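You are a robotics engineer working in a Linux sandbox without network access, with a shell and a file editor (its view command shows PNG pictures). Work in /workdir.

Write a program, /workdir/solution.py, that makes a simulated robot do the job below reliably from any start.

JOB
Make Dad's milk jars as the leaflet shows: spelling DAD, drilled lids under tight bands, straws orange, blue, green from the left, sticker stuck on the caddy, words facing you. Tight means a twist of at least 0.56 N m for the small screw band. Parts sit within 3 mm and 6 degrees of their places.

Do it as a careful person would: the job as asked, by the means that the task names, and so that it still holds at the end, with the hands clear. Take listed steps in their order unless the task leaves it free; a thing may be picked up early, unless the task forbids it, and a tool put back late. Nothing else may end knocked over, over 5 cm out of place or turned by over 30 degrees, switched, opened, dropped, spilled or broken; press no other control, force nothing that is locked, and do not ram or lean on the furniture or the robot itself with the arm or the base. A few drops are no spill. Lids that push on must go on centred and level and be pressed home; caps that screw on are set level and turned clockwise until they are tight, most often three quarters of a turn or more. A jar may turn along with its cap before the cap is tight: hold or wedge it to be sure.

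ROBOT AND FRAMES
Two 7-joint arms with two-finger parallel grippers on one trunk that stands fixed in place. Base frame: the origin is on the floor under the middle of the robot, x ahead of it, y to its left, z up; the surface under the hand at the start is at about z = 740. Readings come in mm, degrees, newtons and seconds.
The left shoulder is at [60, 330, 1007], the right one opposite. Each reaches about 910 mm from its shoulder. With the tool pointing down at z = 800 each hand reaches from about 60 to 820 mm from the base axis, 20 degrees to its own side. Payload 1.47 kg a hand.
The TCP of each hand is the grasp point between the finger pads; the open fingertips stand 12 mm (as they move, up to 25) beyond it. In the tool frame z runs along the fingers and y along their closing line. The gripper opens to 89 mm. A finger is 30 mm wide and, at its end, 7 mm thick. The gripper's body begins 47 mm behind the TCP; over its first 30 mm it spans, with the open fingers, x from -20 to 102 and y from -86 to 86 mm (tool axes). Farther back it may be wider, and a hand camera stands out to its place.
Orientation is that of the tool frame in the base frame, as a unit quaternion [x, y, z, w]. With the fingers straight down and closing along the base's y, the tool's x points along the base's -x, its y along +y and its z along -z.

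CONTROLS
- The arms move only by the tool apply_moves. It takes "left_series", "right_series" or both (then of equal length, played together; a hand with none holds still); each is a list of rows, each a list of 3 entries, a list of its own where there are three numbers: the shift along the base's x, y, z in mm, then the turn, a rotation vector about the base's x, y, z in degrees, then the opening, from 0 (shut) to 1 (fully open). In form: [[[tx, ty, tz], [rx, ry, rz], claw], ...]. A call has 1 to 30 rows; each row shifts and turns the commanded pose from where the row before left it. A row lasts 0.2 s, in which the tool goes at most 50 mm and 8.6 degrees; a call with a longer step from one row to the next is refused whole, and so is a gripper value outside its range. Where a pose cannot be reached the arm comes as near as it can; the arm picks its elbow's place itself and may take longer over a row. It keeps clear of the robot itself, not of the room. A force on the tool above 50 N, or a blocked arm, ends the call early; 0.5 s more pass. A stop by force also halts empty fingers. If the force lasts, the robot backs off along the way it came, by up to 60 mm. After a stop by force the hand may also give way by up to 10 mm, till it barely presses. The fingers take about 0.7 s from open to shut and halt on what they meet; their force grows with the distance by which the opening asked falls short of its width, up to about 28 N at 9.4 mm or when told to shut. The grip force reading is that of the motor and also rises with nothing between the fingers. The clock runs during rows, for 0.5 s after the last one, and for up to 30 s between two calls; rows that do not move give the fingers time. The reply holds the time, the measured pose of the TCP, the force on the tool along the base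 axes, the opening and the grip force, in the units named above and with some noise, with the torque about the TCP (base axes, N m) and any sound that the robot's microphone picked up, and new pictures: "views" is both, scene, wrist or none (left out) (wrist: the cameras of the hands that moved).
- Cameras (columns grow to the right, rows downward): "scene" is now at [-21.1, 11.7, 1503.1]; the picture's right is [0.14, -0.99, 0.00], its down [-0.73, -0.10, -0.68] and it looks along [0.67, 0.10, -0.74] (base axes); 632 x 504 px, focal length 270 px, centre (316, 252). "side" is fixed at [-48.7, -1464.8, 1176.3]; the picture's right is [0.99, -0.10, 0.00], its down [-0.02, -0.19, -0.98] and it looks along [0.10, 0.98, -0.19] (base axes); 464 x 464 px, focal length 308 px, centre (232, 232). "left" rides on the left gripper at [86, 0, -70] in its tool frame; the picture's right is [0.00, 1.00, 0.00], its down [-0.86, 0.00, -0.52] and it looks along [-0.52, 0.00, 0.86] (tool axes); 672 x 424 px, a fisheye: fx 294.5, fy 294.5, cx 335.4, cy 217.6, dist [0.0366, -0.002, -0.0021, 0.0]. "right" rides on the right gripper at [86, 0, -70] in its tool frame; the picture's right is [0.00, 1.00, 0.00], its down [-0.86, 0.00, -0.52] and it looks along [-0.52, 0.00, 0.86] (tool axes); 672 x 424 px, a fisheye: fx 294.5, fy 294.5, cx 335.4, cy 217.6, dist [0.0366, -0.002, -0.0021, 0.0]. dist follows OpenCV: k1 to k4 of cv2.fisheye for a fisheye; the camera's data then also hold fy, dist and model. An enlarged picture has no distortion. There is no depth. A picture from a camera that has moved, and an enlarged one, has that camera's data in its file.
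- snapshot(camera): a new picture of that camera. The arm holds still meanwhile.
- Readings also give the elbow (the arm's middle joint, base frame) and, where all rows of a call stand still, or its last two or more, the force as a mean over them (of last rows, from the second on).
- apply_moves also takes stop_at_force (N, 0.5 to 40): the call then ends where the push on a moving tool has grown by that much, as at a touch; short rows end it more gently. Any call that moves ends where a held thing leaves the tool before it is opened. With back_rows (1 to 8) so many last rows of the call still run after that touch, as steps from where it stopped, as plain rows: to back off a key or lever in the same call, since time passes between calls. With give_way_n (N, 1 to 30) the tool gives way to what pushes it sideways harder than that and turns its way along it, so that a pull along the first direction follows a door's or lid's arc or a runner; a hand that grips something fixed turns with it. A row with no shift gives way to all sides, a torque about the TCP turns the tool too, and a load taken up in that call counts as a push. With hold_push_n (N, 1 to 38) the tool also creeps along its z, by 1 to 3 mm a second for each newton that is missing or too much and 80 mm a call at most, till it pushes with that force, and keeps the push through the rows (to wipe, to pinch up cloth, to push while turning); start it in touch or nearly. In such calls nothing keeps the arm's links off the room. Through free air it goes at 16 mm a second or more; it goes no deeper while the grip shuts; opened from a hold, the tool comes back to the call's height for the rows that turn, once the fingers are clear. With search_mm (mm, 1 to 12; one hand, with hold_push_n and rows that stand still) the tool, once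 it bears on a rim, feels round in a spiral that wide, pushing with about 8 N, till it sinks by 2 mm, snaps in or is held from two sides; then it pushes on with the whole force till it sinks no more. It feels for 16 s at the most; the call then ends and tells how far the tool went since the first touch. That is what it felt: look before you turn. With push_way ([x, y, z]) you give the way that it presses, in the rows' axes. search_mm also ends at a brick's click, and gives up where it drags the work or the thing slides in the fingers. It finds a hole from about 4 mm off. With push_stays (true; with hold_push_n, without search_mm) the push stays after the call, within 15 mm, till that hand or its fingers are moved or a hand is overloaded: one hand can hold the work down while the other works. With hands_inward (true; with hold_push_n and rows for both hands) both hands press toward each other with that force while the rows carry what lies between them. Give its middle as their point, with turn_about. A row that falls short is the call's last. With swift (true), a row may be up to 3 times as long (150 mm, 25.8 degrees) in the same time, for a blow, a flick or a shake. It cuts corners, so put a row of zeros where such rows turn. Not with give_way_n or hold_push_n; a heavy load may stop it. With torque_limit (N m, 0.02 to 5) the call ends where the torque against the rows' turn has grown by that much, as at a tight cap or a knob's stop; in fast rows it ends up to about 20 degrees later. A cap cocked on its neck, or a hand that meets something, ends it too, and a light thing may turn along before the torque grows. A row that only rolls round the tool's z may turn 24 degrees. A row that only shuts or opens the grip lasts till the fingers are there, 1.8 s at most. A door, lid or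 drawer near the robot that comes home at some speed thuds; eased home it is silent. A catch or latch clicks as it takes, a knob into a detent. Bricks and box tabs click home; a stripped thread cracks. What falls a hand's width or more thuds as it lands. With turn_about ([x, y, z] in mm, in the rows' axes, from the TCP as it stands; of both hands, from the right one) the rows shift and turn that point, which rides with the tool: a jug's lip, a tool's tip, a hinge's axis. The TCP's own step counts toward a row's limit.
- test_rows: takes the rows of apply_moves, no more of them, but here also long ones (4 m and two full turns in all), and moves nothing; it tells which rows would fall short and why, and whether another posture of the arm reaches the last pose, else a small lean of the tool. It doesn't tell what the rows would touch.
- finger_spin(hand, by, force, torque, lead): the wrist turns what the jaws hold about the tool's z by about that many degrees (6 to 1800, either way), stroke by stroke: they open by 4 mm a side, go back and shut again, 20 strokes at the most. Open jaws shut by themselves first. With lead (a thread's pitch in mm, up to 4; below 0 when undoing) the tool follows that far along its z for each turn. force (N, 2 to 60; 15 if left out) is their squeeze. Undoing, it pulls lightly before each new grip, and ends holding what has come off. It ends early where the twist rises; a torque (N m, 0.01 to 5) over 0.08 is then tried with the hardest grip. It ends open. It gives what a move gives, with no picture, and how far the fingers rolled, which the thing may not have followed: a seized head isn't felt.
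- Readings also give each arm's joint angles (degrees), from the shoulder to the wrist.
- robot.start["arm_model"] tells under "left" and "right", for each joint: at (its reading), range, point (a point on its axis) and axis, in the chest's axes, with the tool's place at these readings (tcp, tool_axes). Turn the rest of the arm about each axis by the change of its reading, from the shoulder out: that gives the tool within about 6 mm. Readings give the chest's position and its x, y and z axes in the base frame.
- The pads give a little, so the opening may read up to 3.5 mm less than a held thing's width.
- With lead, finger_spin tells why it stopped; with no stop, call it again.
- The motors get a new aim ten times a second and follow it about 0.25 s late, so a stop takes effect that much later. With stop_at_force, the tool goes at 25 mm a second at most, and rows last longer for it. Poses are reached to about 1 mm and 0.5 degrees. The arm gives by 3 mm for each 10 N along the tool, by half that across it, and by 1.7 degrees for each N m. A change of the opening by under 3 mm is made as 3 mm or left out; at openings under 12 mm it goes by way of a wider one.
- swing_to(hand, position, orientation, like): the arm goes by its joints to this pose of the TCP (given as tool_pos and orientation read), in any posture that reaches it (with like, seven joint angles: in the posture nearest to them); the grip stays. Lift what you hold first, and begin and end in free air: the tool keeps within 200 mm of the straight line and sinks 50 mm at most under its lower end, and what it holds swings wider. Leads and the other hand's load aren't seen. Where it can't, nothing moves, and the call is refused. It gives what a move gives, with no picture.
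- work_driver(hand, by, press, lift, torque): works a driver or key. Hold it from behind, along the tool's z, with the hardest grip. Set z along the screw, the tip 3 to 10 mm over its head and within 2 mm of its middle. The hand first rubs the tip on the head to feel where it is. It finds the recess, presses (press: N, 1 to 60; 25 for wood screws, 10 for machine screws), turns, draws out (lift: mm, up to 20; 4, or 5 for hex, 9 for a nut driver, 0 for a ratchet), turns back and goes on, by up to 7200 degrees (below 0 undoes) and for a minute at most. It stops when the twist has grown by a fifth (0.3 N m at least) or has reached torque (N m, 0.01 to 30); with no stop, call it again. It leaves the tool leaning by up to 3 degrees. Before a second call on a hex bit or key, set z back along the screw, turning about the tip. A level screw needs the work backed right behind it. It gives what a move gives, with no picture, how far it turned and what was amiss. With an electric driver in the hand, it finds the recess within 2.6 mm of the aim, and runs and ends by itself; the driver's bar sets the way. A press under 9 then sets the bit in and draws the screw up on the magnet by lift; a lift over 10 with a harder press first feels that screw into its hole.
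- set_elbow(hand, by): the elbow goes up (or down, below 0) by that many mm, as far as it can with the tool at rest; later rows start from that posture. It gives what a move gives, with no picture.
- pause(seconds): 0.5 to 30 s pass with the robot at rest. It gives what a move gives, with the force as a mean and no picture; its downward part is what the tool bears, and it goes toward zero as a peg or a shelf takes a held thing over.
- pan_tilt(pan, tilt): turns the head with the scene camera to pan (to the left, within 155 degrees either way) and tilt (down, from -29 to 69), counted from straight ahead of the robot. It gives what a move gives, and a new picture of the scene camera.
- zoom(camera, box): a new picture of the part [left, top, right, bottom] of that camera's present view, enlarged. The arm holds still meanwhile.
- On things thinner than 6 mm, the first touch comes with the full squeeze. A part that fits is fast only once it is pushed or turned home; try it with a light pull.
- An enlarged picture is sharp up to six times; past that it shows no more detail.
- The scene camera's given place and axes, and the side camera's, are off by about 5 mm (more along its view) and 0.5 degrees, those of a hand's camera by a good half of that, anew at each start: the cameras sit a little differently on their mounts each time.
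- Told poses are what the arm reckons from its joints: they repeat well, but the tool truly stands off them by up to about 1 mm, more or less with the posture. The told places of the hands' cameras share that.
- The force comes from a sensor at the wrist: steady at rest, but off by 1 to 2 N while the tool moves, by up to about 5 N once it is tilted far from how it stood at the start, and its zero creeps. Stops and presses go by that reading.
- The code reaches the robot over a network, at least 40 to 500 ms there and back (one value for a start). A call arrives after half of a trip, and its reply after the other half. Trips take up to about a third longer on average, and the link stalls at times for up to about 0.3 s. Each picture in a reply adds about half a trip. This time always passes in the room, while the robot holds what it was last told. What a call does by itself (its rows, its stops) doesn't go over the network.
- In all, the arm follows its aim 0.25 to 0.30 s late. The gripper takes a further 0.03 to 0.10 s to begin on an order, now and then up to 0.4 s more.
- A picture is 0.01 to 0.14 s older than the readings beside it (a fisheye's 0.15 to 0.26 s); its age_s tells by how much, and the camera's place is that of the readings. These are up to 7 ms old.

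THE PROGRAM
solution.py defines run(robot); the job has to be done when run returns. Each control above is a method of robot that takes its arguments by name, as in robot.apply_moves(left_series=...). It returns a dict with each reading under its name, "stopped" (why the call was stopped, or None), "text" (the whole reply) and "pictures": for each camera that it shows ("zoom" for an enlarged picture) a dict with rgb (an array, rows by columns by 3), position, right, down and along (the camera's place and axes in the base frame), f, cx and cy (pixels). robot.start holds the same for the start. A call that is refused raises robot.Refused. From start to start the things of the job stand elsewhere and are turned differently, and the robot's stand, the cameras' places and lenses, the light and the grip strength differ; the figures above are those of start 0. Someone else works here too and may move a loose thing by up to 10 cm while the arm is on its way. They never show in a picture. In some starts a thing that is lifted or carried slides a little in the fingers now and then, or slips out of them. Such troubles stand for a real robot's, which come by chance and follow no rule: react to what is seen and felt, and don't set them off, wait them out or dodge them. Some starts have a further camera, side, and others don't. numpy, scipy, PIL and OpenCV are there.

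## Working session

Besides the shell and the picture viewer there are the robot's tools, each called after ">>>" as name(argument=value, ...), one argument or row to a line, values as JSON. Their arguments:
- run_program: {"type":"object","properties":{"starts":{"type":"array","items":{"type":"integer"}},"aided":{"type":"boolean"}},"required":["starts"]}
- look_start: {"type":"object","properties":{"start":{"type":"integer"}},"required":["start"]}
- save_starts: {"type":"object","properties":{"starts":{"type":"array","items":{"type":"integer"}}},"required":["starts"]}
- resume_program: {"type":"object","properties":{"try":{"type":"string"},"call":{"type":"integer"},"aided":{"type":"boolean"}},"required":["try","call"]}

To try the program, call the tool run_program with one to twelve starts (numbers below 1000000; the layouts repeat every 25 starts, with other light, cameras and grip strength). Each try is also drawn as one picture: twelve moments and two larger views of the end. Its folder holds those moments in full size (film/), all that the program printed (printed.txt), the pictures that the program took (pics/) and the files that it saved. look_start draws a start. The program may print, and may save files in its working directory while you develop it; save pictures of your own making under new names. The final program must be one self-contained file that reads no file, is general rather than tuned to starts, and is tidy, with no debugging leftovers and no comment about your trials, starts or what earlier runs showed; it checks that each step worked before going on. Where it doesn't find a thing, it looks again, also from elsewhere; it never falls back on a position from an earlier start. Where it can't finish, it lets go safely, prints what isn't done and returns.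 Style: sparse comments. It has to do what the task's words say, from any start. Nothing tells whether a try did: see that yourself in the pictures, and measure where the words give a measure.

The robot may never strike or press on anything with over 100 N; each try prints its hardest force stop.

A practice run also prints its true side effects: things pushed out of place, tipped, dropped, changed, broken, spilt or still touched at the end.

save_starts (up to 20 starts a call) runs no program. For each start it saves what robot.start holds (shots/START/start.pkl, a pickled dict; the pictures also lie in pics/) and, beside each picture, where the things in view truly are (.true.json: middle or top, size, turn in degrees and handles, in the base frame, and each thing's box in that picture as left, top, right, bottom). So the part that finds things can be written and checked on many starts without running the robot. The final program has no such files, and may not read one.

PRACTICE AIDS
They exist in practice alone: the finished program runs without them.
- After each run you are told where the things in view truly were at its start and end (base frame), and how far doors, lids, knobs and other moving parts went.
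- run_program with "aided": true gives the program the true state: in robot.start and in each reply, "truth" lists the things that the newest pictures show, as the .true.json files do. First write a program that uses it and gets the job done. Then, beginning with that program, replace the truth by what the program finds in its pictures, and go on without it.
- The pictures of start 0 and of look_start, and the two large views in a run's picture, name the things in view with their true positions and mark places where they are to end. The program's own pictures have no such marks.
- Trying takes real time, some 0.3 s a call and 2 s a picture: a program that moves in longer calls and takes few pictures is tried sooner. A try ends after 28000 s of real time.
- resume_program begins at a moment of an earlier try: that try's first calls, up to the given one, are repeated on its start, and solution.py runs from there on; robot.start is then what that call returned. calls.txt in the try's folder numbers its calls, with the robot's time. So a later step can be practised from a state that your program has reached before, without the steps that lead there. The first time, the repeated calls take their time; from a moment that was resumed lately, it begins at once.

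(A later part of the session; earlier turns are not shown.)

>>> run_program(
  starts=[31,37,36,34,41,46,28,45],
  aided=true,
)

```text
start 31: the program ran to its end; ended at 1031 s after 654 calls; force stops 0; side effects: none; picture: runs/040_start31/film.png
truly, at the start (base frame, mm): oak jar caddy middle [609.0, -78.0, 757.0], turned -85.0 degrees; small mason jar middle [595.0, 220.0, 793.0], turned -90.0 degrees; small drilled lid middle [656.0, -289.0, 759.0], turned -92.0 degrees; striped straw middle [760.0, 200.0, 825.0], turned -90.0 degrees; small mason jar middle [610.0, 127.0, 793.0], turned -90.0 degrees; small drilled lid middle [653.0, -380.0, 759.0], turned -92.0 degrees; striped straw middle [760.0, 320.0, 825.0], turned -90.0 degrees; small mason jar middle [577.0, 322.0, 793.0], turned 111.0 degrees; small drilled lid middle [650.0, -472.0, 759.0], turned -92.0 degrees; striped straw middle [760.0, 260.0, 825.0], turned -90.0 degrees; speech bubble sticker middle [563.0, -361.0, 786.0], turned -92.0 degrees; small screw band middle [743.0, -291.0, 753.0], turned -92.0 degrees; small screw band middle [737.0, -475.0, 753.0], turned -92.0 degrees; small screw band middle [740.0, -383.0, 753.0], turned -92.0 degrees; jar tray middle [655.0, 220.0, 760.0], turned -90.0 degrees
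truly, at the end (base frame, mm): oak jar caddy middle [425.0, -8.0, 757.0], turned -88.0 degrees; small mason jar middle [449.0, 66.0, 799.0], turned -89.0 degrees; small drilled lid middle [453.0, -82.0, 847.0], turned -94.0 degrees; striped straw middle [449.0, 66.0, 832.0], turned -123.0 degrees; small mason jar middle [450.0, -8.0, 799.0], turned -88.0 degrees; small drilled lid middle [450.0, -7.0, 847.0], turned -94.0 degrees; striped straw middle [449.0, -8.0, 832.0], turned -123.0 degrees; small mason jar middle [452.0, -82.0, 799.0], turned -89.0 degrees; small drilled lid middle [449.0, 66.0, 847.0], turned -96.0 degrees; striped straw middle [453.0, -83.0, 832.0], turned -124.0 degrees; speech bubble sticker middle [390.0, -9.0, 774.0], turned -86.0 degrees; small screw band middle [453.0, -82.0, 843.0], turned -102.0 degrees; small screw band middle [449.0, 66.0, 843.0], turned -103.0 degrees; small screw band middle [450.0, -8.0, 843.0], turned -101.0 degrees; lid tray middle [648.0, -383.0, 763.0], turned -92.0 degrees

start 37: the program ran to its end; ended at 366 s after 230 calls; force stops 0; side effects: none; picture: runs/040_start37/film.png
truly, at the start (base frame, mm): oak jar caddy middle [633.0, -71.0, 757.0], turned -138.0 degrees; small mason jar middle [595.0, 220.0, 793.0], turned -90.0 degrees; small drilled lid middle [653.0, -290.0, 759.0], turned -89.0 degrees; striped straw middle [760.0, 200.0, 825.0], turned -90.0 degrees; small mason jar middle [610.0, 127.0, 793.0], turned -90.0 degrees; small drilled lid middle [655.0, -382.0, 759.0], turned -89.0 degrees; striped straw middle [760.0, 320.0, 825.0], turned -90.0 degrees; small mason jar middle [569.0, 292.0, 793.0], turned 3.0 degrees; small drilled lid middle [657.0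, -474.0, 759.0], turned -89.0 degrees; striped straw middle [760.0, 260.0, 825.0], turned -90.0 degrees; speech bubble sticker middle [565.0, -368.0, 786.0], turned -89.0 degrees; small screw band middle [740.0, -288.0, 753.0], turned -89.0 degrees; small screw band middle [744.0, -472.0, 753.0], turned -89.0 degrees; small screw band middle [742.0, -380.0, 753.0], turned -89.0 degrees; jar tray middle [655.0, 220.0, 760.0], turned -90.0 degrees; lid tray middle [650.0, -385.0, 763.0], turned -89.0 degrees
truly, at the end (base frame, mm): oak jar caddy middle [429.0, -5.0, 757.0], turned -90.0 degrees; small mason jar middle [596.0, 220.0, 793.0], turned -91.0 degrees; small drilled lid middle [652.0, -288.0, 759.0], turned -89.0 degrees; striped straw middle [760.0, 200.0, 825.0], turned -90.0 degrees; small mason jar middle [610.0, 127.0, 793.0], turned -90.0 degrees; small drilled lid middle [654.0, -380.0, 759.0], turned -89.0 degrees; striped straw middle [760.0, 320.0, 825.0], turned -90.0 degrees; small mason jar middle [569.0, 292.0, 793.0], turned 3.0 degrees; small drilled lid middle [656.0, -472.0, 759.0], turned -89.0 degrees; striped straw middle [760.0, 260.0, 825.0], turned -90.0 degrees; speech bubble sticker middle [395.0, -6.0, 774.0], turned -89.0 degrees; small screw band middle [739.0, -286.0, 753.0], turned -89.0 degrees; small screw band middle [743.0, -470.0, 753.0], turned -89.0 degrees; small screw band middle [741.0, -378.0, 753.0], turned -89.0 degrees; lid tray middle [649.0, -383.0, 763.0], turned -89.0 degrees
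jar 1: the fingers met the jar
jar 1: the fingers met the jar
jar 1: the fingers met the jar

start 36: the program ran to its end; ended at 1307 s after 668 calls; force stops 0; side effects: none; picture: runs/040_start36/film.png
truly, at the start (base frame, mm): oak jar caddy middle [559.0, 34.0, 757.0], turned -169.0 degrees; small mason jar middle [595.0, 320.0, 793.0], turned -90.0 degrees; small drilled lid middle [662.0, -179.0, 759.0], turned -90.0 degrees; striped straw middle [760.0, 300.0, 825.0], turned -90.0 degrees; small mason jar middle [610.0, 227.0, 793.0], turned -90.0 degrees; small drilled lid middle [662.0, -271.0, 759.0], turned -90.0 degrees; striped straw middle [760.0, 420.0, 825.0], turned -90.0 degrees; small mason jar middle [572.0, 497.0, 787.0], turned -1.0 degrees; small drilled lid middle [661.0, -363.0, 759.0], turned -90.0 degrees; striped straw middle [760.0, 360.0, 825.0], turned -90.0 degrees; speech bubble sticker middle [571.0, -254.0, 786.0], turned -90.0 degrees; small screw band middle [749.0, -179.0, 753.0], turned -90.0 degrees; small screw band middle [748.0, -363.0, 753.0], turned -90.0 degrees; small screw band middle [749.0, -271.0, 753.0], turned -90.0 degrees; lid tray middle [657.0, -274.0, 763.0], turned -90.0 degrees
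truly, at the end (base frame, mm): oak jar caddy middle [428.0, -6.0, 757.0], turned -91.0 degrees; small mason jar middle [455.0, 68.0, 799.0], turned -92.0 degrees; small drilled lid middle [454.0, -7.0, 847.0], turned -99.0 degrees; striped straw middle [456.0, 68.0, 832.0], turned -120.0 degrees; small mason jar middle [454.0, -7.0, 799.0], turned -92.0 degrees; small drilled lid middle [455.0, 68.0, 847.0], turned -95.0 degrees; striped straw middle [455.0, -7.0, 832.0], turned -124.0 degrees; small mason jar middle [453.0, -79.0, 799.0], turned -91.0 degrees; small drilled lid middle [454.0, -79.0, 847.0], turned -91.0 degrees; striped straw middle [454.0, -80.0, 832.0], turned -115.0 degrees; speech bubble sticker middle [398.0, -5.0, 774.0], turned -87.0 degrees; small screw band middle [454.0, -7.0, 843.0], turned -97.0 degrees; small screw band middle [453.0, -79.0, 843.0], turned -100.0 degrees; small screw band middle [455.0, 68.0, 843.0], turned -100.0 degrees

start 34: the program ran to its end; ended at 162 s after 109 calls; force stops 0; side effects: none; picture: runs/040_start34/film.png
truly, at the start (base frame, mm): oak jar caddy middle [603.0, 11.0, 757.0], turned -6.0 degrees; small mason jar middle [591.0, 330.0, 793.0], turned -92.0 degrees; small drilled lid middle [653.0, -193.0, 759.0], turned -90.0 degrees; striped straw middle [755.0, 304.0, 825.0], turned -92.0 degrees; small mason jar middle [603.0, 236.0, 793.0], turned -92.0 degrees; small drilled lid middle [654.0, -285.0, 759.0], turned -90.0 degrees; striped straw middle [760.0, 424.0, 825.0], turned -92.0 degrees; small mason jar middle [592.0, 445.0, 793.0], turned 9.0 degrees; small drilled lid middle [654.0, -377.0, 759.0], turned -90.0 degrees; striped straw middle [757.0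, 364.0, 825.0], turned -92.0 degrees; speech bubble sticker middle [563.0, -270.0, 786.0], turned -90.0 degrees; small screw band middle [740.0, -193.0, 753.0], turned -90.0 degrees; small screw band middle [741.0, -377.0, 753.0], turned -90.0 degrees; small screw band middle [741.0, -285.0, 753.0], turned -90.0 degrees; jar tray middle [651.0, 328.0, 760.0], turned -92.0 degrees; lid tray middle [649.0, -288.0, 763.0], turned -90.0 degrees
truly, at the end (base frame, mm): oak jar caddy middle [428.0, -4.0, 757.0], turned -90.0 degrees; small mason jar middle [591.0, 330.0, 793.0], turned -92.0 degrees; small drilled lid middle [653.0, -193.0, 759.0], turned -90.0 degrees; striped straw middle [755.0, 304.0, 825.0], turned -92.0 degrees; small mason jar middle [603.0, 236.0, 793.0], turned -92.0 degrees; small drilled lid middle [654.0, -285.0, 759.0], turned -90.0 degrees; striped straw middle [760.0, 424.0, 825.0], turned -92.0 degrees; small mason jar middle [592.0, 445.0, 793.0], turned 9.0 degrees; small drilled lid middle [654.0, -377.0, 759.0], turned -90.0 degrees; striped straw middle [757.0, 364.0, 825.0], turned -92.0 degrees; speech bubble sticker middle [563.0, -270.0, 786.0], turned -90.0 degrees; small screw band middle [740.0, -193.0, 753.0], turned -90.0 degrees; small screw band middle [741.0, -377.0, 753.0], turned -90.0 degrees; small screw band middle [741.0, -285.0, 753.0], turned -90.0 degrees
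laying the sticker: the sticker is not where it was
laying the sticker: the sticker is not where it was
laying the sticker: the sticker is not where it was

start 41: the program ran to its end; ended at 1023 s after 654 calls; force stops 0; side effects: none; picture: runs/040_start41/film.png
truly, at the start (base frame, mm): oak jar caddy middle [635.0, 38.0, 757.0], turned -7.0 degrees; small mason jar middle [595.0, 320.0, 793.0], turned -90.0 degrees; small drilled lid middle [660.0, -185.0, 759.0], turned -90.0 degrees; striped straw middle [760.0, 300.0, 825.0], turned -90.0 degrees; small mason jar middle [610.0, 227.0, 793.0], turned -90.0 degrees; small drilled lid middle [660.0, -277.0, 759.0], turned -90.0 degrees; striped straw middle [760.0, 420.0, 825.0], turned -90.0 degrees; small mason jar middle [548.0, 404.0, 793.0], turned 136.0 degrees; small drilled lid middle [660.0, -369.0, 759.0], turned -90.0 degrees; striped straw middle [760.0, 360.0, 825.0], turned -90.0 degrees; speech bubble sticker middle [570.0, -261.0, 786.0], turned -90.0 degrees; small screw band middle [747.0, -185.0, 753.0], turned -90.0 degrees; small screw band middle [747.0, -369.0, 753.0], turned -90.0 degrees; small screw band middle [747.0, -277.0, 753.0], turned -90.0 degrees; lid tray middle [655.0, -280.0, 763.0], turned -90.0 degrees
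truly, at the end (base frame, mm): oak jar caddy middle [427.0, -5.0, 757.0], turned -90.0 degrees; small mason jar middle [454.0, 68.0, 799.0], turned -91.0 degrees; small drilled lid middle [454.0, -80.0, 847.0], turned -98.0 degrees; striped straw middle [454.0, 68.0, 832.0], turned -123.0 degrees; small mason jar middle [453.0, -6.0, 799.0], turned -91.0 degrees; small drilled lid middle [453.0, -7.0, 847.0], turned -90.0 degrees; striped straw middle [453.0, -6.0, 832.0], turned -123.0 degrees; small mason jar middle [453.0, -80.0, 799.0], turned -91.0 degrees; small drilled lid middle [455.0, 67.0, 847.0], turned -94.0 degrees; striped straw middle [453.0, -80.0, 832.0], turned -124.0 degrees; speech bubble sticker middle [393.0, -7.0, 774.0], turned -89.0 degrees; small screw band middle [453.0, -80.0, 843.0], turned -100.0 degrees; small screw band middle [454.0, 68.0, 843.0], turned -100.0 degrees; small screw band middle [453.0, -6.0, 843.0], turned -97.0 degrees

start 46: the program ran to its end; ended at 1158 s after 641 calls; force stops 0; side effects: none; picture: runs/040_start46/film.png
truly, at the start (base frame, mm): oak jar caddy middle [535.0, 43.0, 757.0], turned -169.0 degrees; small mason jar middle [582.0, 314.0, 793.0], turned -89.0 degrees; small drilled lid middle [660.0, -185.0, 759.0], turned -90.0 degrees; striped straw middle [747.0, 298.0, 825.0], turned -89.0 degrees; small mason jar middle [599.0, 221.0, 793.0], turned -89.0 degrees; small drilled lid middle [660.0, -277.0, 759.0], turned -90.0 degrees; striped straw middle [744.0, 418.0, 825.0], turned -89.0 degrees; small mason jar middle [589.0, 407.0, 793.0], turned -89.0 degrees; small drilled lid middle [660.0, -369.0, 759.0], turned -90.0 degrees; striped straw middle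 [746.0, 358.0, 825.0], turned -89.0 degrees; speech bubble sticker middle [570.0, -260.0, 786.0], turned -90.0 degrees; small screw band middle [747.0, -185.0, 753.0], turned -90.0 degrees; small screw band middle [747.0, -369.0, 753.0], turned -90.0 degrees; small screw band middle [747.0, -277.0, 753.0], turned -90.0 degrees; jar tray middle [642.0, 315.0, 760.0], turned -89.0 degrees
truly, at the end (base frame, mm): oak jar caddy middle [424.0, -7.0, 757.0], turned -92.0 degrees; small mason jar middle [447.0, -82.0, 799.0], turned -93.0 degrees; small drilled lid middle [447.0, -82.0, 847.0], turned -91.0 degrees; striped straw middle [452.0, 67.0, 832.0], turned -122.0 degrees; small mason jar middle [450.0, -8.0, 799.0], turned -93.0 degrees; small drilled lid middle [452.0, 67.0, 847.0], turned -97.0 degrees; striped straw middle [449.0, -9.0, 832.0], turned -121.0 degrees; small mason jar middle [452.0, 67.0, 799.0], turned -93.0 degrees; small drilled lid middle [450.0, -8.0, 847.0], turned -92.0 degrees; striped straw middle [447.0, -82.0, 832.0], turned -122.0 degrees; speech bubble sticker middle [388.0, -7.0, 774.0], turned -95.0 degrees; small screw band middle [447.0, -82.0, 843.0], turned -99.0 degrees; small screw band middle [452.0, 67.0, 843.0], turned -106.0 degrees; small screw band middle [450.0, -8.0, 843.0], turned -99.0 degrees

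start 28: the program ran to its end; ended at 1029 s after 621 calls; force stops 0; side effects: none; picture: runs/040_start28/film.png
truly, at the start (base frame, mm): oak jar caddy middle [576.0, 12.0, 757.0], turned 32.0 degrees; small mason jar middle [592.0, 321.0, 793.0], turned -88.0 degrees; small drilled lid middle [660.0, -185.0, 759.0], turned -90.0 degrees; striped straw middle [757.0, 306.0, 825.0], turned -88.0 degrees; small mason jar middle [609.0, 228.0, 793.0], turned -88.0 degrees; small drilled lid middle [660.0, -277.0, 759.0], turned -90.0 degrees; striped straw middle [754.0, 426.0, 825.0], turned -88.0 degrees; small mason jar middle [599.0, 414.0, 793.0], turned -88.0 degrees; small drilled lid middle [660.0, -369.0, 759.0], turned -90.0 degrees; striped straw middle [755.0, 366.0, 825.0], turned -88.0 degrees; speech bubble sticker middle [570.0, -261.0, 786.0], turned -90.0 degrees; small screw band middle [747.0, -185.0, 753.0], turned -90.0 degrees; small screw band middle [747.0, -369.0, 753.0], turned -90.0 degrees; small screw band middle [747.0, -277.0, 753.0], turned -90.0 degrees; jar tray middle [652.0, 323.0, 760.0], turned -88.0 degrees; lid tray middle [655.0, -280.0, 763.0], turned -90.0 degrees
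truly, at the end (base frame, mm): oak jar caddy middle [428.0, -7.0, 757.0], turned -90.0 degrees; small mason jar middle [453.0, -82.0, 799.0], turned -92.0 degrees; small drilled lid middle [454.0, 66.0, 847.0], turned -93.0 degrees; striped straw middle [454.0, 65.0, 832.0], turned -122.0 degrees; small mason jar middle [454.0, -8.0, 799.0], turned -92.0 degrees; small drilled lid middle [454.0, -8.0, 847.0], turned -92.0 degrees; striped straw middle [454.0, -8.0, 832.0], turned -122.0 degrees; small mason jar middle [454.0, 66.0, 799.0], turned -91.0 degrees; small drilled lid middle [454.0, -82.0, 847.0], turned -92.0 degrees; striped straw middle [454.0, -82.0, 832.0], turned -121.0 degrees; speech bubble sticker middle [394.0, -8.0, 774.0], turned -89.0 degrees; small screw band middle [454.0, 66.0, 843.0], turned -103.0 degrees; small screw band middle [453.0, -82.0, 843.0], turned -96.0 degrees; small screw band middle [454.0, -8.0, 843.0], turned -98.0 degrees

start 45: the program ran to its end; ended at 1480 s after 704 calls; force stops 0; side effects: none; picture: runs/040_start45/film.png
truly, at the start (base frame, mm): oak jar caddy middle [549.0, 56.0, 757.0], turned 24.0 degrees; small mason jar middle [581.0, 349.0, 793.0], turned -92.0 degrees; small drilled lid middle [660.0, -135.0, 759.0], turned -90.0 degrees; striped straw middle [746.0, 325.0, 825.0], turned -92.0 degrees; small mason jar middle [594.0, 256.0, 793.0], turned -92.0 degrees; small drilled lid middle [660.0, -227.0, 759.0], turned -90.0 degrees; striped straw middle [749.0, 445.0, 825.0], turned -92.0 degrees; small mason jar middle [594.0, 442.0, 793.0], turned -92.0 degrees; small drilled lid middle [660.0, -319.0, 759.0], turned -90.0 degrees; striped straw middle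 [747.0, 385.0, 825.0], turned -92.0 degrees; speech bubble sticker middle [570.0, -210.0, 786.0], turned -90.0 degrees; small screw band middle [747.0, -135.0, 753.0], turned -90.0 degrees; small screw band middle [747.0, -319.0, 753.0], turned -90.0 degrees; small screw band middle [747.0, -227.0, 753.0], turned -90.0 degrees; jar tray middle [641.0, 348.0, 760.0], turned -92.0 degrees
truly, at the end (base frame, mm): oak jar caddy middle [425.0, -5.0, 757.0], turned -92.0 degrees; small mason jar middle [448.0, -80.0, 799.0], turned -93.0 degrees; small drilled lid middle [452.0, -7.0, 847.0], turned -93.0 degrees; striped straw middle [454.0, 69.0, 832.0], turned -126.0 degrees; small mason jar middle [452.0, -6.0, 799.0], turned -93.0 degrees; small drilled lid middle [449.0, -80.0, 847.0], turned -93.0 degrees; striped straw middle [453.0, -7.0, 832.0], turned -125.0 degrees; small mason jar middle [453.0, 69.0, 799.0], turned -94.0 degrees; small drilled lid middle [454.0, 69.0, 847.0], turned -94.0 degrees; striped straw middle [449.0, -80.0, 832.0], turned -125.0 degrees; speech bubble sticker middle [390.0, -5.0, 774.0], turned -91.0 degrees; small screw band middle [453.0, 69.0, 843.0], turned -105.0 degrees; small screw band middle [452.0, -6.0, 843.0], turned -91.0 degrees; small screw band middle [449.0, -80.0, 843.0], turned -98.0 degrees
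```

```bash
cd /workdir && ls runs | tail -20 && wc -l src/* && cat mk.sh
```

```text
032_start10
033_start10
033_start6
034_start10
035_start10
036_start10
037_start10
038_start10
039_start13
039_start19
039_start2
039_start7
040_start28
040_start31
040_start34
040_start36
040_start37
040_start41
040_start45
040_start46
  323 src/10_core.py
  172 src/20_see.py
  170 src/25_things.py
  660 src/30_job.py
   90 src/80_log.py
 1415 total
#!/bin/bash
# mk.sh final | dev [extra python line ...]
cd /workdir
cat src/10_core.py src/20_see.py src/25_things.py src/30_job.py > solution.py
if [ "$1" = dev ]; then shift; cat src/80_log.py >> solution.py; for l in "$@"; do echo "$l" >> solution.py; done; fi
python3 -m py_compile solution.py
```

```bash
cd /workdir && cat src/10_core.py
```

```text
"""Makes Dad's milk jars: caddy, sticker, jars, lids, bands and straws, in the leaflet's order."""
import contextlib
import functools
import re

import cv2
import numpy as np
from scipy.spatial.transform import Rotation

UP = np.array([0.0, 0.0, 1.0])
FULL_GAP = 88.8
TABLE = 740.0
TRAY = 746.0


class Trouble(Exception):
    """A step did not go as it should."""


# ---------------------------------------------------------------- geometry

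def rz(angle):
    return Rotation.from_euler("z", angle, degrees=True).as_matrix()


def ry(angle):
    return Rotation.from_euler("y", angle, degrees=True).as_matrix()


def wrap(angle):
    return (angle + 180.0) % 360.0 - 180.0


def way(angle):
    return rz(angle)[:, 0]


def azimuth(vector):
    return float(np.degrees(np.arctan2(vector[1], vector[0])))


def yaw(rot):
    return azimuth(rot[:, 0])


def unit(vector):
    return vector / np.linalg.norm(vector)


def angle_between(a, b):
    return float(np.degrees(np.arctan2(np.linalg.norm(np.cross(a, b)), a @ b)))


def turning(a, b):
    """The least turn that takes one direction into another."""
    return Rotation.align_vectors([b], [a])[0].as_matrix()


def at(point, z):
    return np.array([point[0], point[1], z], float)


def apart(a, b):
    return float(np.hypot(a[0] - b[0], a[1] - b[1]))


def down(heading):
    """Fingers straight down, the hand's camera on the side of this heading."""
    return rz(heading) @ np.diag([1.0, -1.0, -1.0])


def leaning(toward, lean, roll):
    """Fingers leaning toward a heading; roll 0 has the camera on top, 90 on the left."""
    return rz(toward) @ ry(-lean) @ down(roll)


def tip_length(gap):
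    """How far the fingertips stand beyond the TCP."""
    return np.sqrt(55.0 ** 2 - (gap / 2 - 8.935) ** 2) - 30.04


# ---------------------------------------------------------------- cameras

class View:
    """A picture with the camera that took it."""

    def __init__(self, picture):
        self.image = cv2.GaussianBlur(np.log(picture["rgb"].astype(np.float32) + 12), (0, 0), 0.8)
        self.origin = np.array(picture["position"], float)
        self.axes = np.array([picture[key] for key in ("right", "down", "along")], float).T
        self.f = picture["f"]
        self.centre = np.array([picture["cx"], picture["cy"]])
        self.dist = picture["dist"] if picture.get("model") == "fisheye" else None

    def project(self, points):
        local = (np.asarray(points, float) - self.origin) @ self.axes
        flat, depth = local[..., :2], local[..., 2:]
        if self.dist is None:
            return self.centre + self.f * flat / np.maximum(depth, 1e-3)
        radius = np.linalg.norm(flat, axis=-1, keepdims=True) + 1e-9
        angle = np.arctan2(radius, depth)
        bent = angle * (1 + sum(k * angle ** (2 * i + 2) for i, k in enumerate(self.dist)))
        return self.centre + self.f * flat * bent / radius

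    def sample(self, pixels):
        """Log colours at rows of pixels; not a number outside the picture."""
        return cv2.remap(self.image, pixels.astype(np.float32), None, cv2.INTER_LINEAR, borderValue=(np.nan,) * 3)

    def pixel_size(self, point):
        return float(np.linalg.norm(point - self.origin) / self.f)

    def box(self, middle, radius):
        """The part of the picture that shows a ball of this radius."""
        x, y = self.project(middle)
        half = radius / self.pixel_size(middle)
        height, width = self.image.shape[:2]
        x, y = np.clip(x, 10, width - 10), np.clip(y, 10, height - 10)
        return [float(v) for v in (max(0, x - half), max(0, y - half), min(width, x + half), min(height, y + half))]


# ---------------------------------------------------------------- the robot

class Link:
    """Calls the robot and keeps its newest readings."""

    def __init__(self, robot):
        self.robot = robot
        self.state = robot.start

    def call(self, control, **arguments):
        try:
            reply = getattr(self.robot, control)(**arguments)
        except self.robot.Refused as refusal:
            raise Trouble(f"{control} was refused: {refusal}")
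        if "left_tool_pos" in reply:
            self.state = reply
        return reply

    def picture(self, camera, box=None):
        if box is None:
            return View(self.call("snapshot", camera=camera)["pictures"][camera])
        return View(self.call("zoom", camera=camera, box=box)["pictures"]["zoom"])


class Head:
    def __init__(self, link):
        self.link = link
        self.whole = View(link.call("pan_tilt", pan=0, tilt=50)["pictures"]["scene"])

    def look(self, middle, radius):
        return self.link.picture("scene", self.whole.box(middle, radius))


class Arm:
    def __init__(self, link, name):
        self.link, self.name = link, name
        self.sign = 1 if name == "left" else -1
        self.shoulder = np.array([60.0, 330.0 * self.sign, 1007.0])
        self.opening = min(self.gap, FULL_GAP)
        self.kept = None
        self.arrive()
        self.lens = link.picture(name)
        self.lens.origin = self.rot.T @ (self.lens.origin - self.pos)
        self.lens.axes = self.rot.T @ self.lens.axes
        self.lens_error = np.zeros(3)

    def read(self, key):
        return np.array(self.link.state[f"{self.name}_{key}"], float)

    @property
    def gap(self):
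        return float(self.read("finger_gap"))

    @property
    def holding(self):
        return self.opening == 0 and self.gap > 0.2

    def near(self, pos, rot, distance, angle):
        turn = np.degrees(Rotation.from_matrix(rot @ self.rot.T).magnitude())
        return np.linalg.norm(pos - self.pos) < distance and turn < angle

    def arrive(self, *aim):
        """Takes the pose from the readings. They waver after a move, so an aim that they bear out tells more."""
        self.pos, self.rot = self.read("tool_pos"), Rotation.from_quat(self.read("orientation")).as_matrix()
        self.rested = False
        if aim and self.near(*aim, 2, 1):
            self.pos, self.rot = aim

    def rest(self):
        if not self.rested:
            self.link.call("pause", seconds=0.5)
            self.arrive()
            self.rested = True

    def bearing(self, point):
        return azimuth(point - self.shoulder)

    def easier_side(self, start, start_yaw, goal, goal_yaw):
        """The heading, as counted from a thing's own, that turns the wrist least when the thing is carried."""
        def cost(side):
            first, last = wrap(start_yaw + side - self.bearing(start)), wrap(goal_yaw + side - self.bearing(goal))
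            return abs(first - last) + 1000 * (max(abs(first), abs(last)) > 155)

        return min((90, -90), key=cost)

    def within_reach(self, point):
        """The point, drawn toward the shoulder as far as a hand that points down needs it."""
        out = at(point - self.shoulder, 0)
        limit = 68.0 + np.sqrt(648.0 ** 2 - (point[2] - 760.0) ** 2)
        return point - out * max(0.0, 1 - limit / np.linalg.norm(out))

    def look(self, middle=None, radius=None):
        self.rest()
        box = None if middle is None else self.lens.box(self.rot.T @ (middle - self.pos), radius)
        view = self.link.picture(self.name, box)
        view.origin += self.rot @ self.lens_error
        return view

    def play(self, shifts, turns, **options):
        """Runs rows; tells whether they were stopped."""
        rows = [[list(map(float, s)), list(map(float, t)), self.opening / FULL_GAP] for s, t in zip(shifts, turns)]
        for first in range(0, len(rows), 30):
            if self.link.call("apply_moves", **{f"{self.name}_series": rows[first:first + 30]}, **options)["stopped"]:
                self.arrive()
                return True
        rot = self.rot
        for turn in Rotation.from_rotvec(turns, degrees=True).as_matrix():
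            rot = turn @ rot
        self.arrive(self.pos + np.sum(shifts, axis=0), rot)
        return False

    def shift(self, by=(0, 0, 0), turn=0.0, rows=1, **options):
        return self.play([np.array(by) / rows] * rows, [UP * turn / rows] * rows, **options)

    def grip(self, gap):
        self.opening = float(np.clip(gap, 0, FULL_GAP))
        self.shift()
        return self.gap

    def move(self, pos=None, rot=None, gap=None, step=45.0, **options):
        """Goes straight to a pose, easing in and out; tells whether a stop that was asked for ended the move."""
        pos = self.pos if pos is None else np.asarray(pos, float)
        rot = self.rot if rot is None else rot
        self.opening = self.opening if gap is None else gap
        change = rot @ self.rot.T
        spin = np.degrees(np.arctan2(change[1, 0] - change[0, 1], change[0, 0] + change[1, 1]))
        wrist = self.read("joint angles")[6] + self.sign * (spin - self.bearing(pos) + self.bearing(self.pos))
        if abs(spin) > 45 and abs(wrist) > 180:
            spin -= 360 * np.sign(spin)
        tilt = Rotation.from_matrix(rz(-spin) @ change).as_rotvec()
        rows = max(np.linalg.norm(pos - self.pos) / step, (abs(spin) + np.degrees(np.linalg.norm(tilt))) / 8)
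        share = np.linspace(0, 1, max(1, int(np.ceil(rows * 1.5))) + 1)
        share = share * share * (3 - 2 * share)
        path = Rotation.from_rotvec(np.outer(share, UP * np.radians(spin))) * Rotation.from_rotvec(np.outer(share, tilt))
        turns = (path[1:] * path[:-1].inv()).as_rotvec(degrees=True)
        if self.play(np.outer(np.diff(share), pos - self.pos), turns, **options):
            if "stop_at_force" in options:
                return True
            raise Trouble(f"the {self.name} hand was stopped: {self.link.state['stopped']}")
        if not options and not self.near(pos, rot, 2, 1):
            self.rest()
            if 2 < np.linalg.norm(pos - self.pos) < 25:
                self.shift(pos - self.pos)
        self.check_pose(pos, rot)
        return False

    def check_pose(self, pos, rot):
        if not self.near(pos, rot, 6, 4):
            raise Trouble(f"the {self.name} hand did not reach {np.round(pos)}")

    def settle(self, pos, rot, within=0.6, point=(0, 0, 0), **options):
        """Moves, then works off what the joints' friction has left at a point of the tool."""
        self.move(pos, rot, **options)
        for _ in range(3):
            self.rest()
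            error = pos - self.pos + (rot - self.rot) @ point
            if np.linalg.norm(error * (1, 1, 0.5)) < within:
                break
            self.shift(error)

    def touch(self, z, force, step=5.0):
        """Goes straight down to a height; tells whether something stopped it."""
        return self.move(at(self.pos, z), step=step, stop_at_force=force)

    def rise(self, z, step=45.0):
        if z > self.pos[2]:
            self.move(at(self.pos, z), step=step)

    def press(self, force, slant, **options):
        """Pushes down; the slant toward the shoulder offsets the sideways give of the arm."""
        push_way = -slant * way(self.bearing(self.pos)) - UP
        self.shift(rows=8, hold_push_n=force, push_way=push_way.tolist(), **options)

    def let_up(self):
        """Ends a push, under which the arm has given way."""
        self.shift(22 * UP, rows=3)
        self.rest()

    def spin(self, by, torque):
        """Screws what is between the fingers; gives how far they rolled and the twist that stopped them."""
        reply = self.link.call("finger_spin", hand=self.name, by=by, force=20, torque=torque, lead=4 if by > 0 else -4)
        self.opening = self.gap
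        self.arrive()
        rolled = re.search(r"fingers rolled: -?([\d.]+)", reply["text"])
        slipped = re.search(r"at about ([\d.]+) N m", reply["text"])
        twist = float(slipped[1]) if slipped else torque * ("torque asked for" in reply["text"])
        return float(rolled[1]) if rolled else 0.0, twist

    def swing(self, pos, rot, like=None):
        """Goes by the joints to a pose, in the arm's plain posture unless another is given."""
        bearing = self.bearing(pos)
        like = like or [-self.sign * bearing, 10.0, 0.0, 110.0, 0.0, 60.0, self.sign * wrap(yaw(rot) - bearing)]
        self.link.call("swing_to", hand=self.name, position=pos.tolist(), like=like,
                       orientation=Rotation.from_matrix(rot).as_quat().tolist())
        self.arrive(pos, rot)
        self.check_pose(pos, rot)

    def park(self):
        place = np.array([300.0, 500.0 * self.sign, 1000.0])
        if self.kept is not None:
            self.move([450.0, 280.0 * self.sign, self.pos[2]], step=30)
        elif np.linalg.norm(place - self.pos) > 6:
            self.swing(place, down(90 * self.sign))
```

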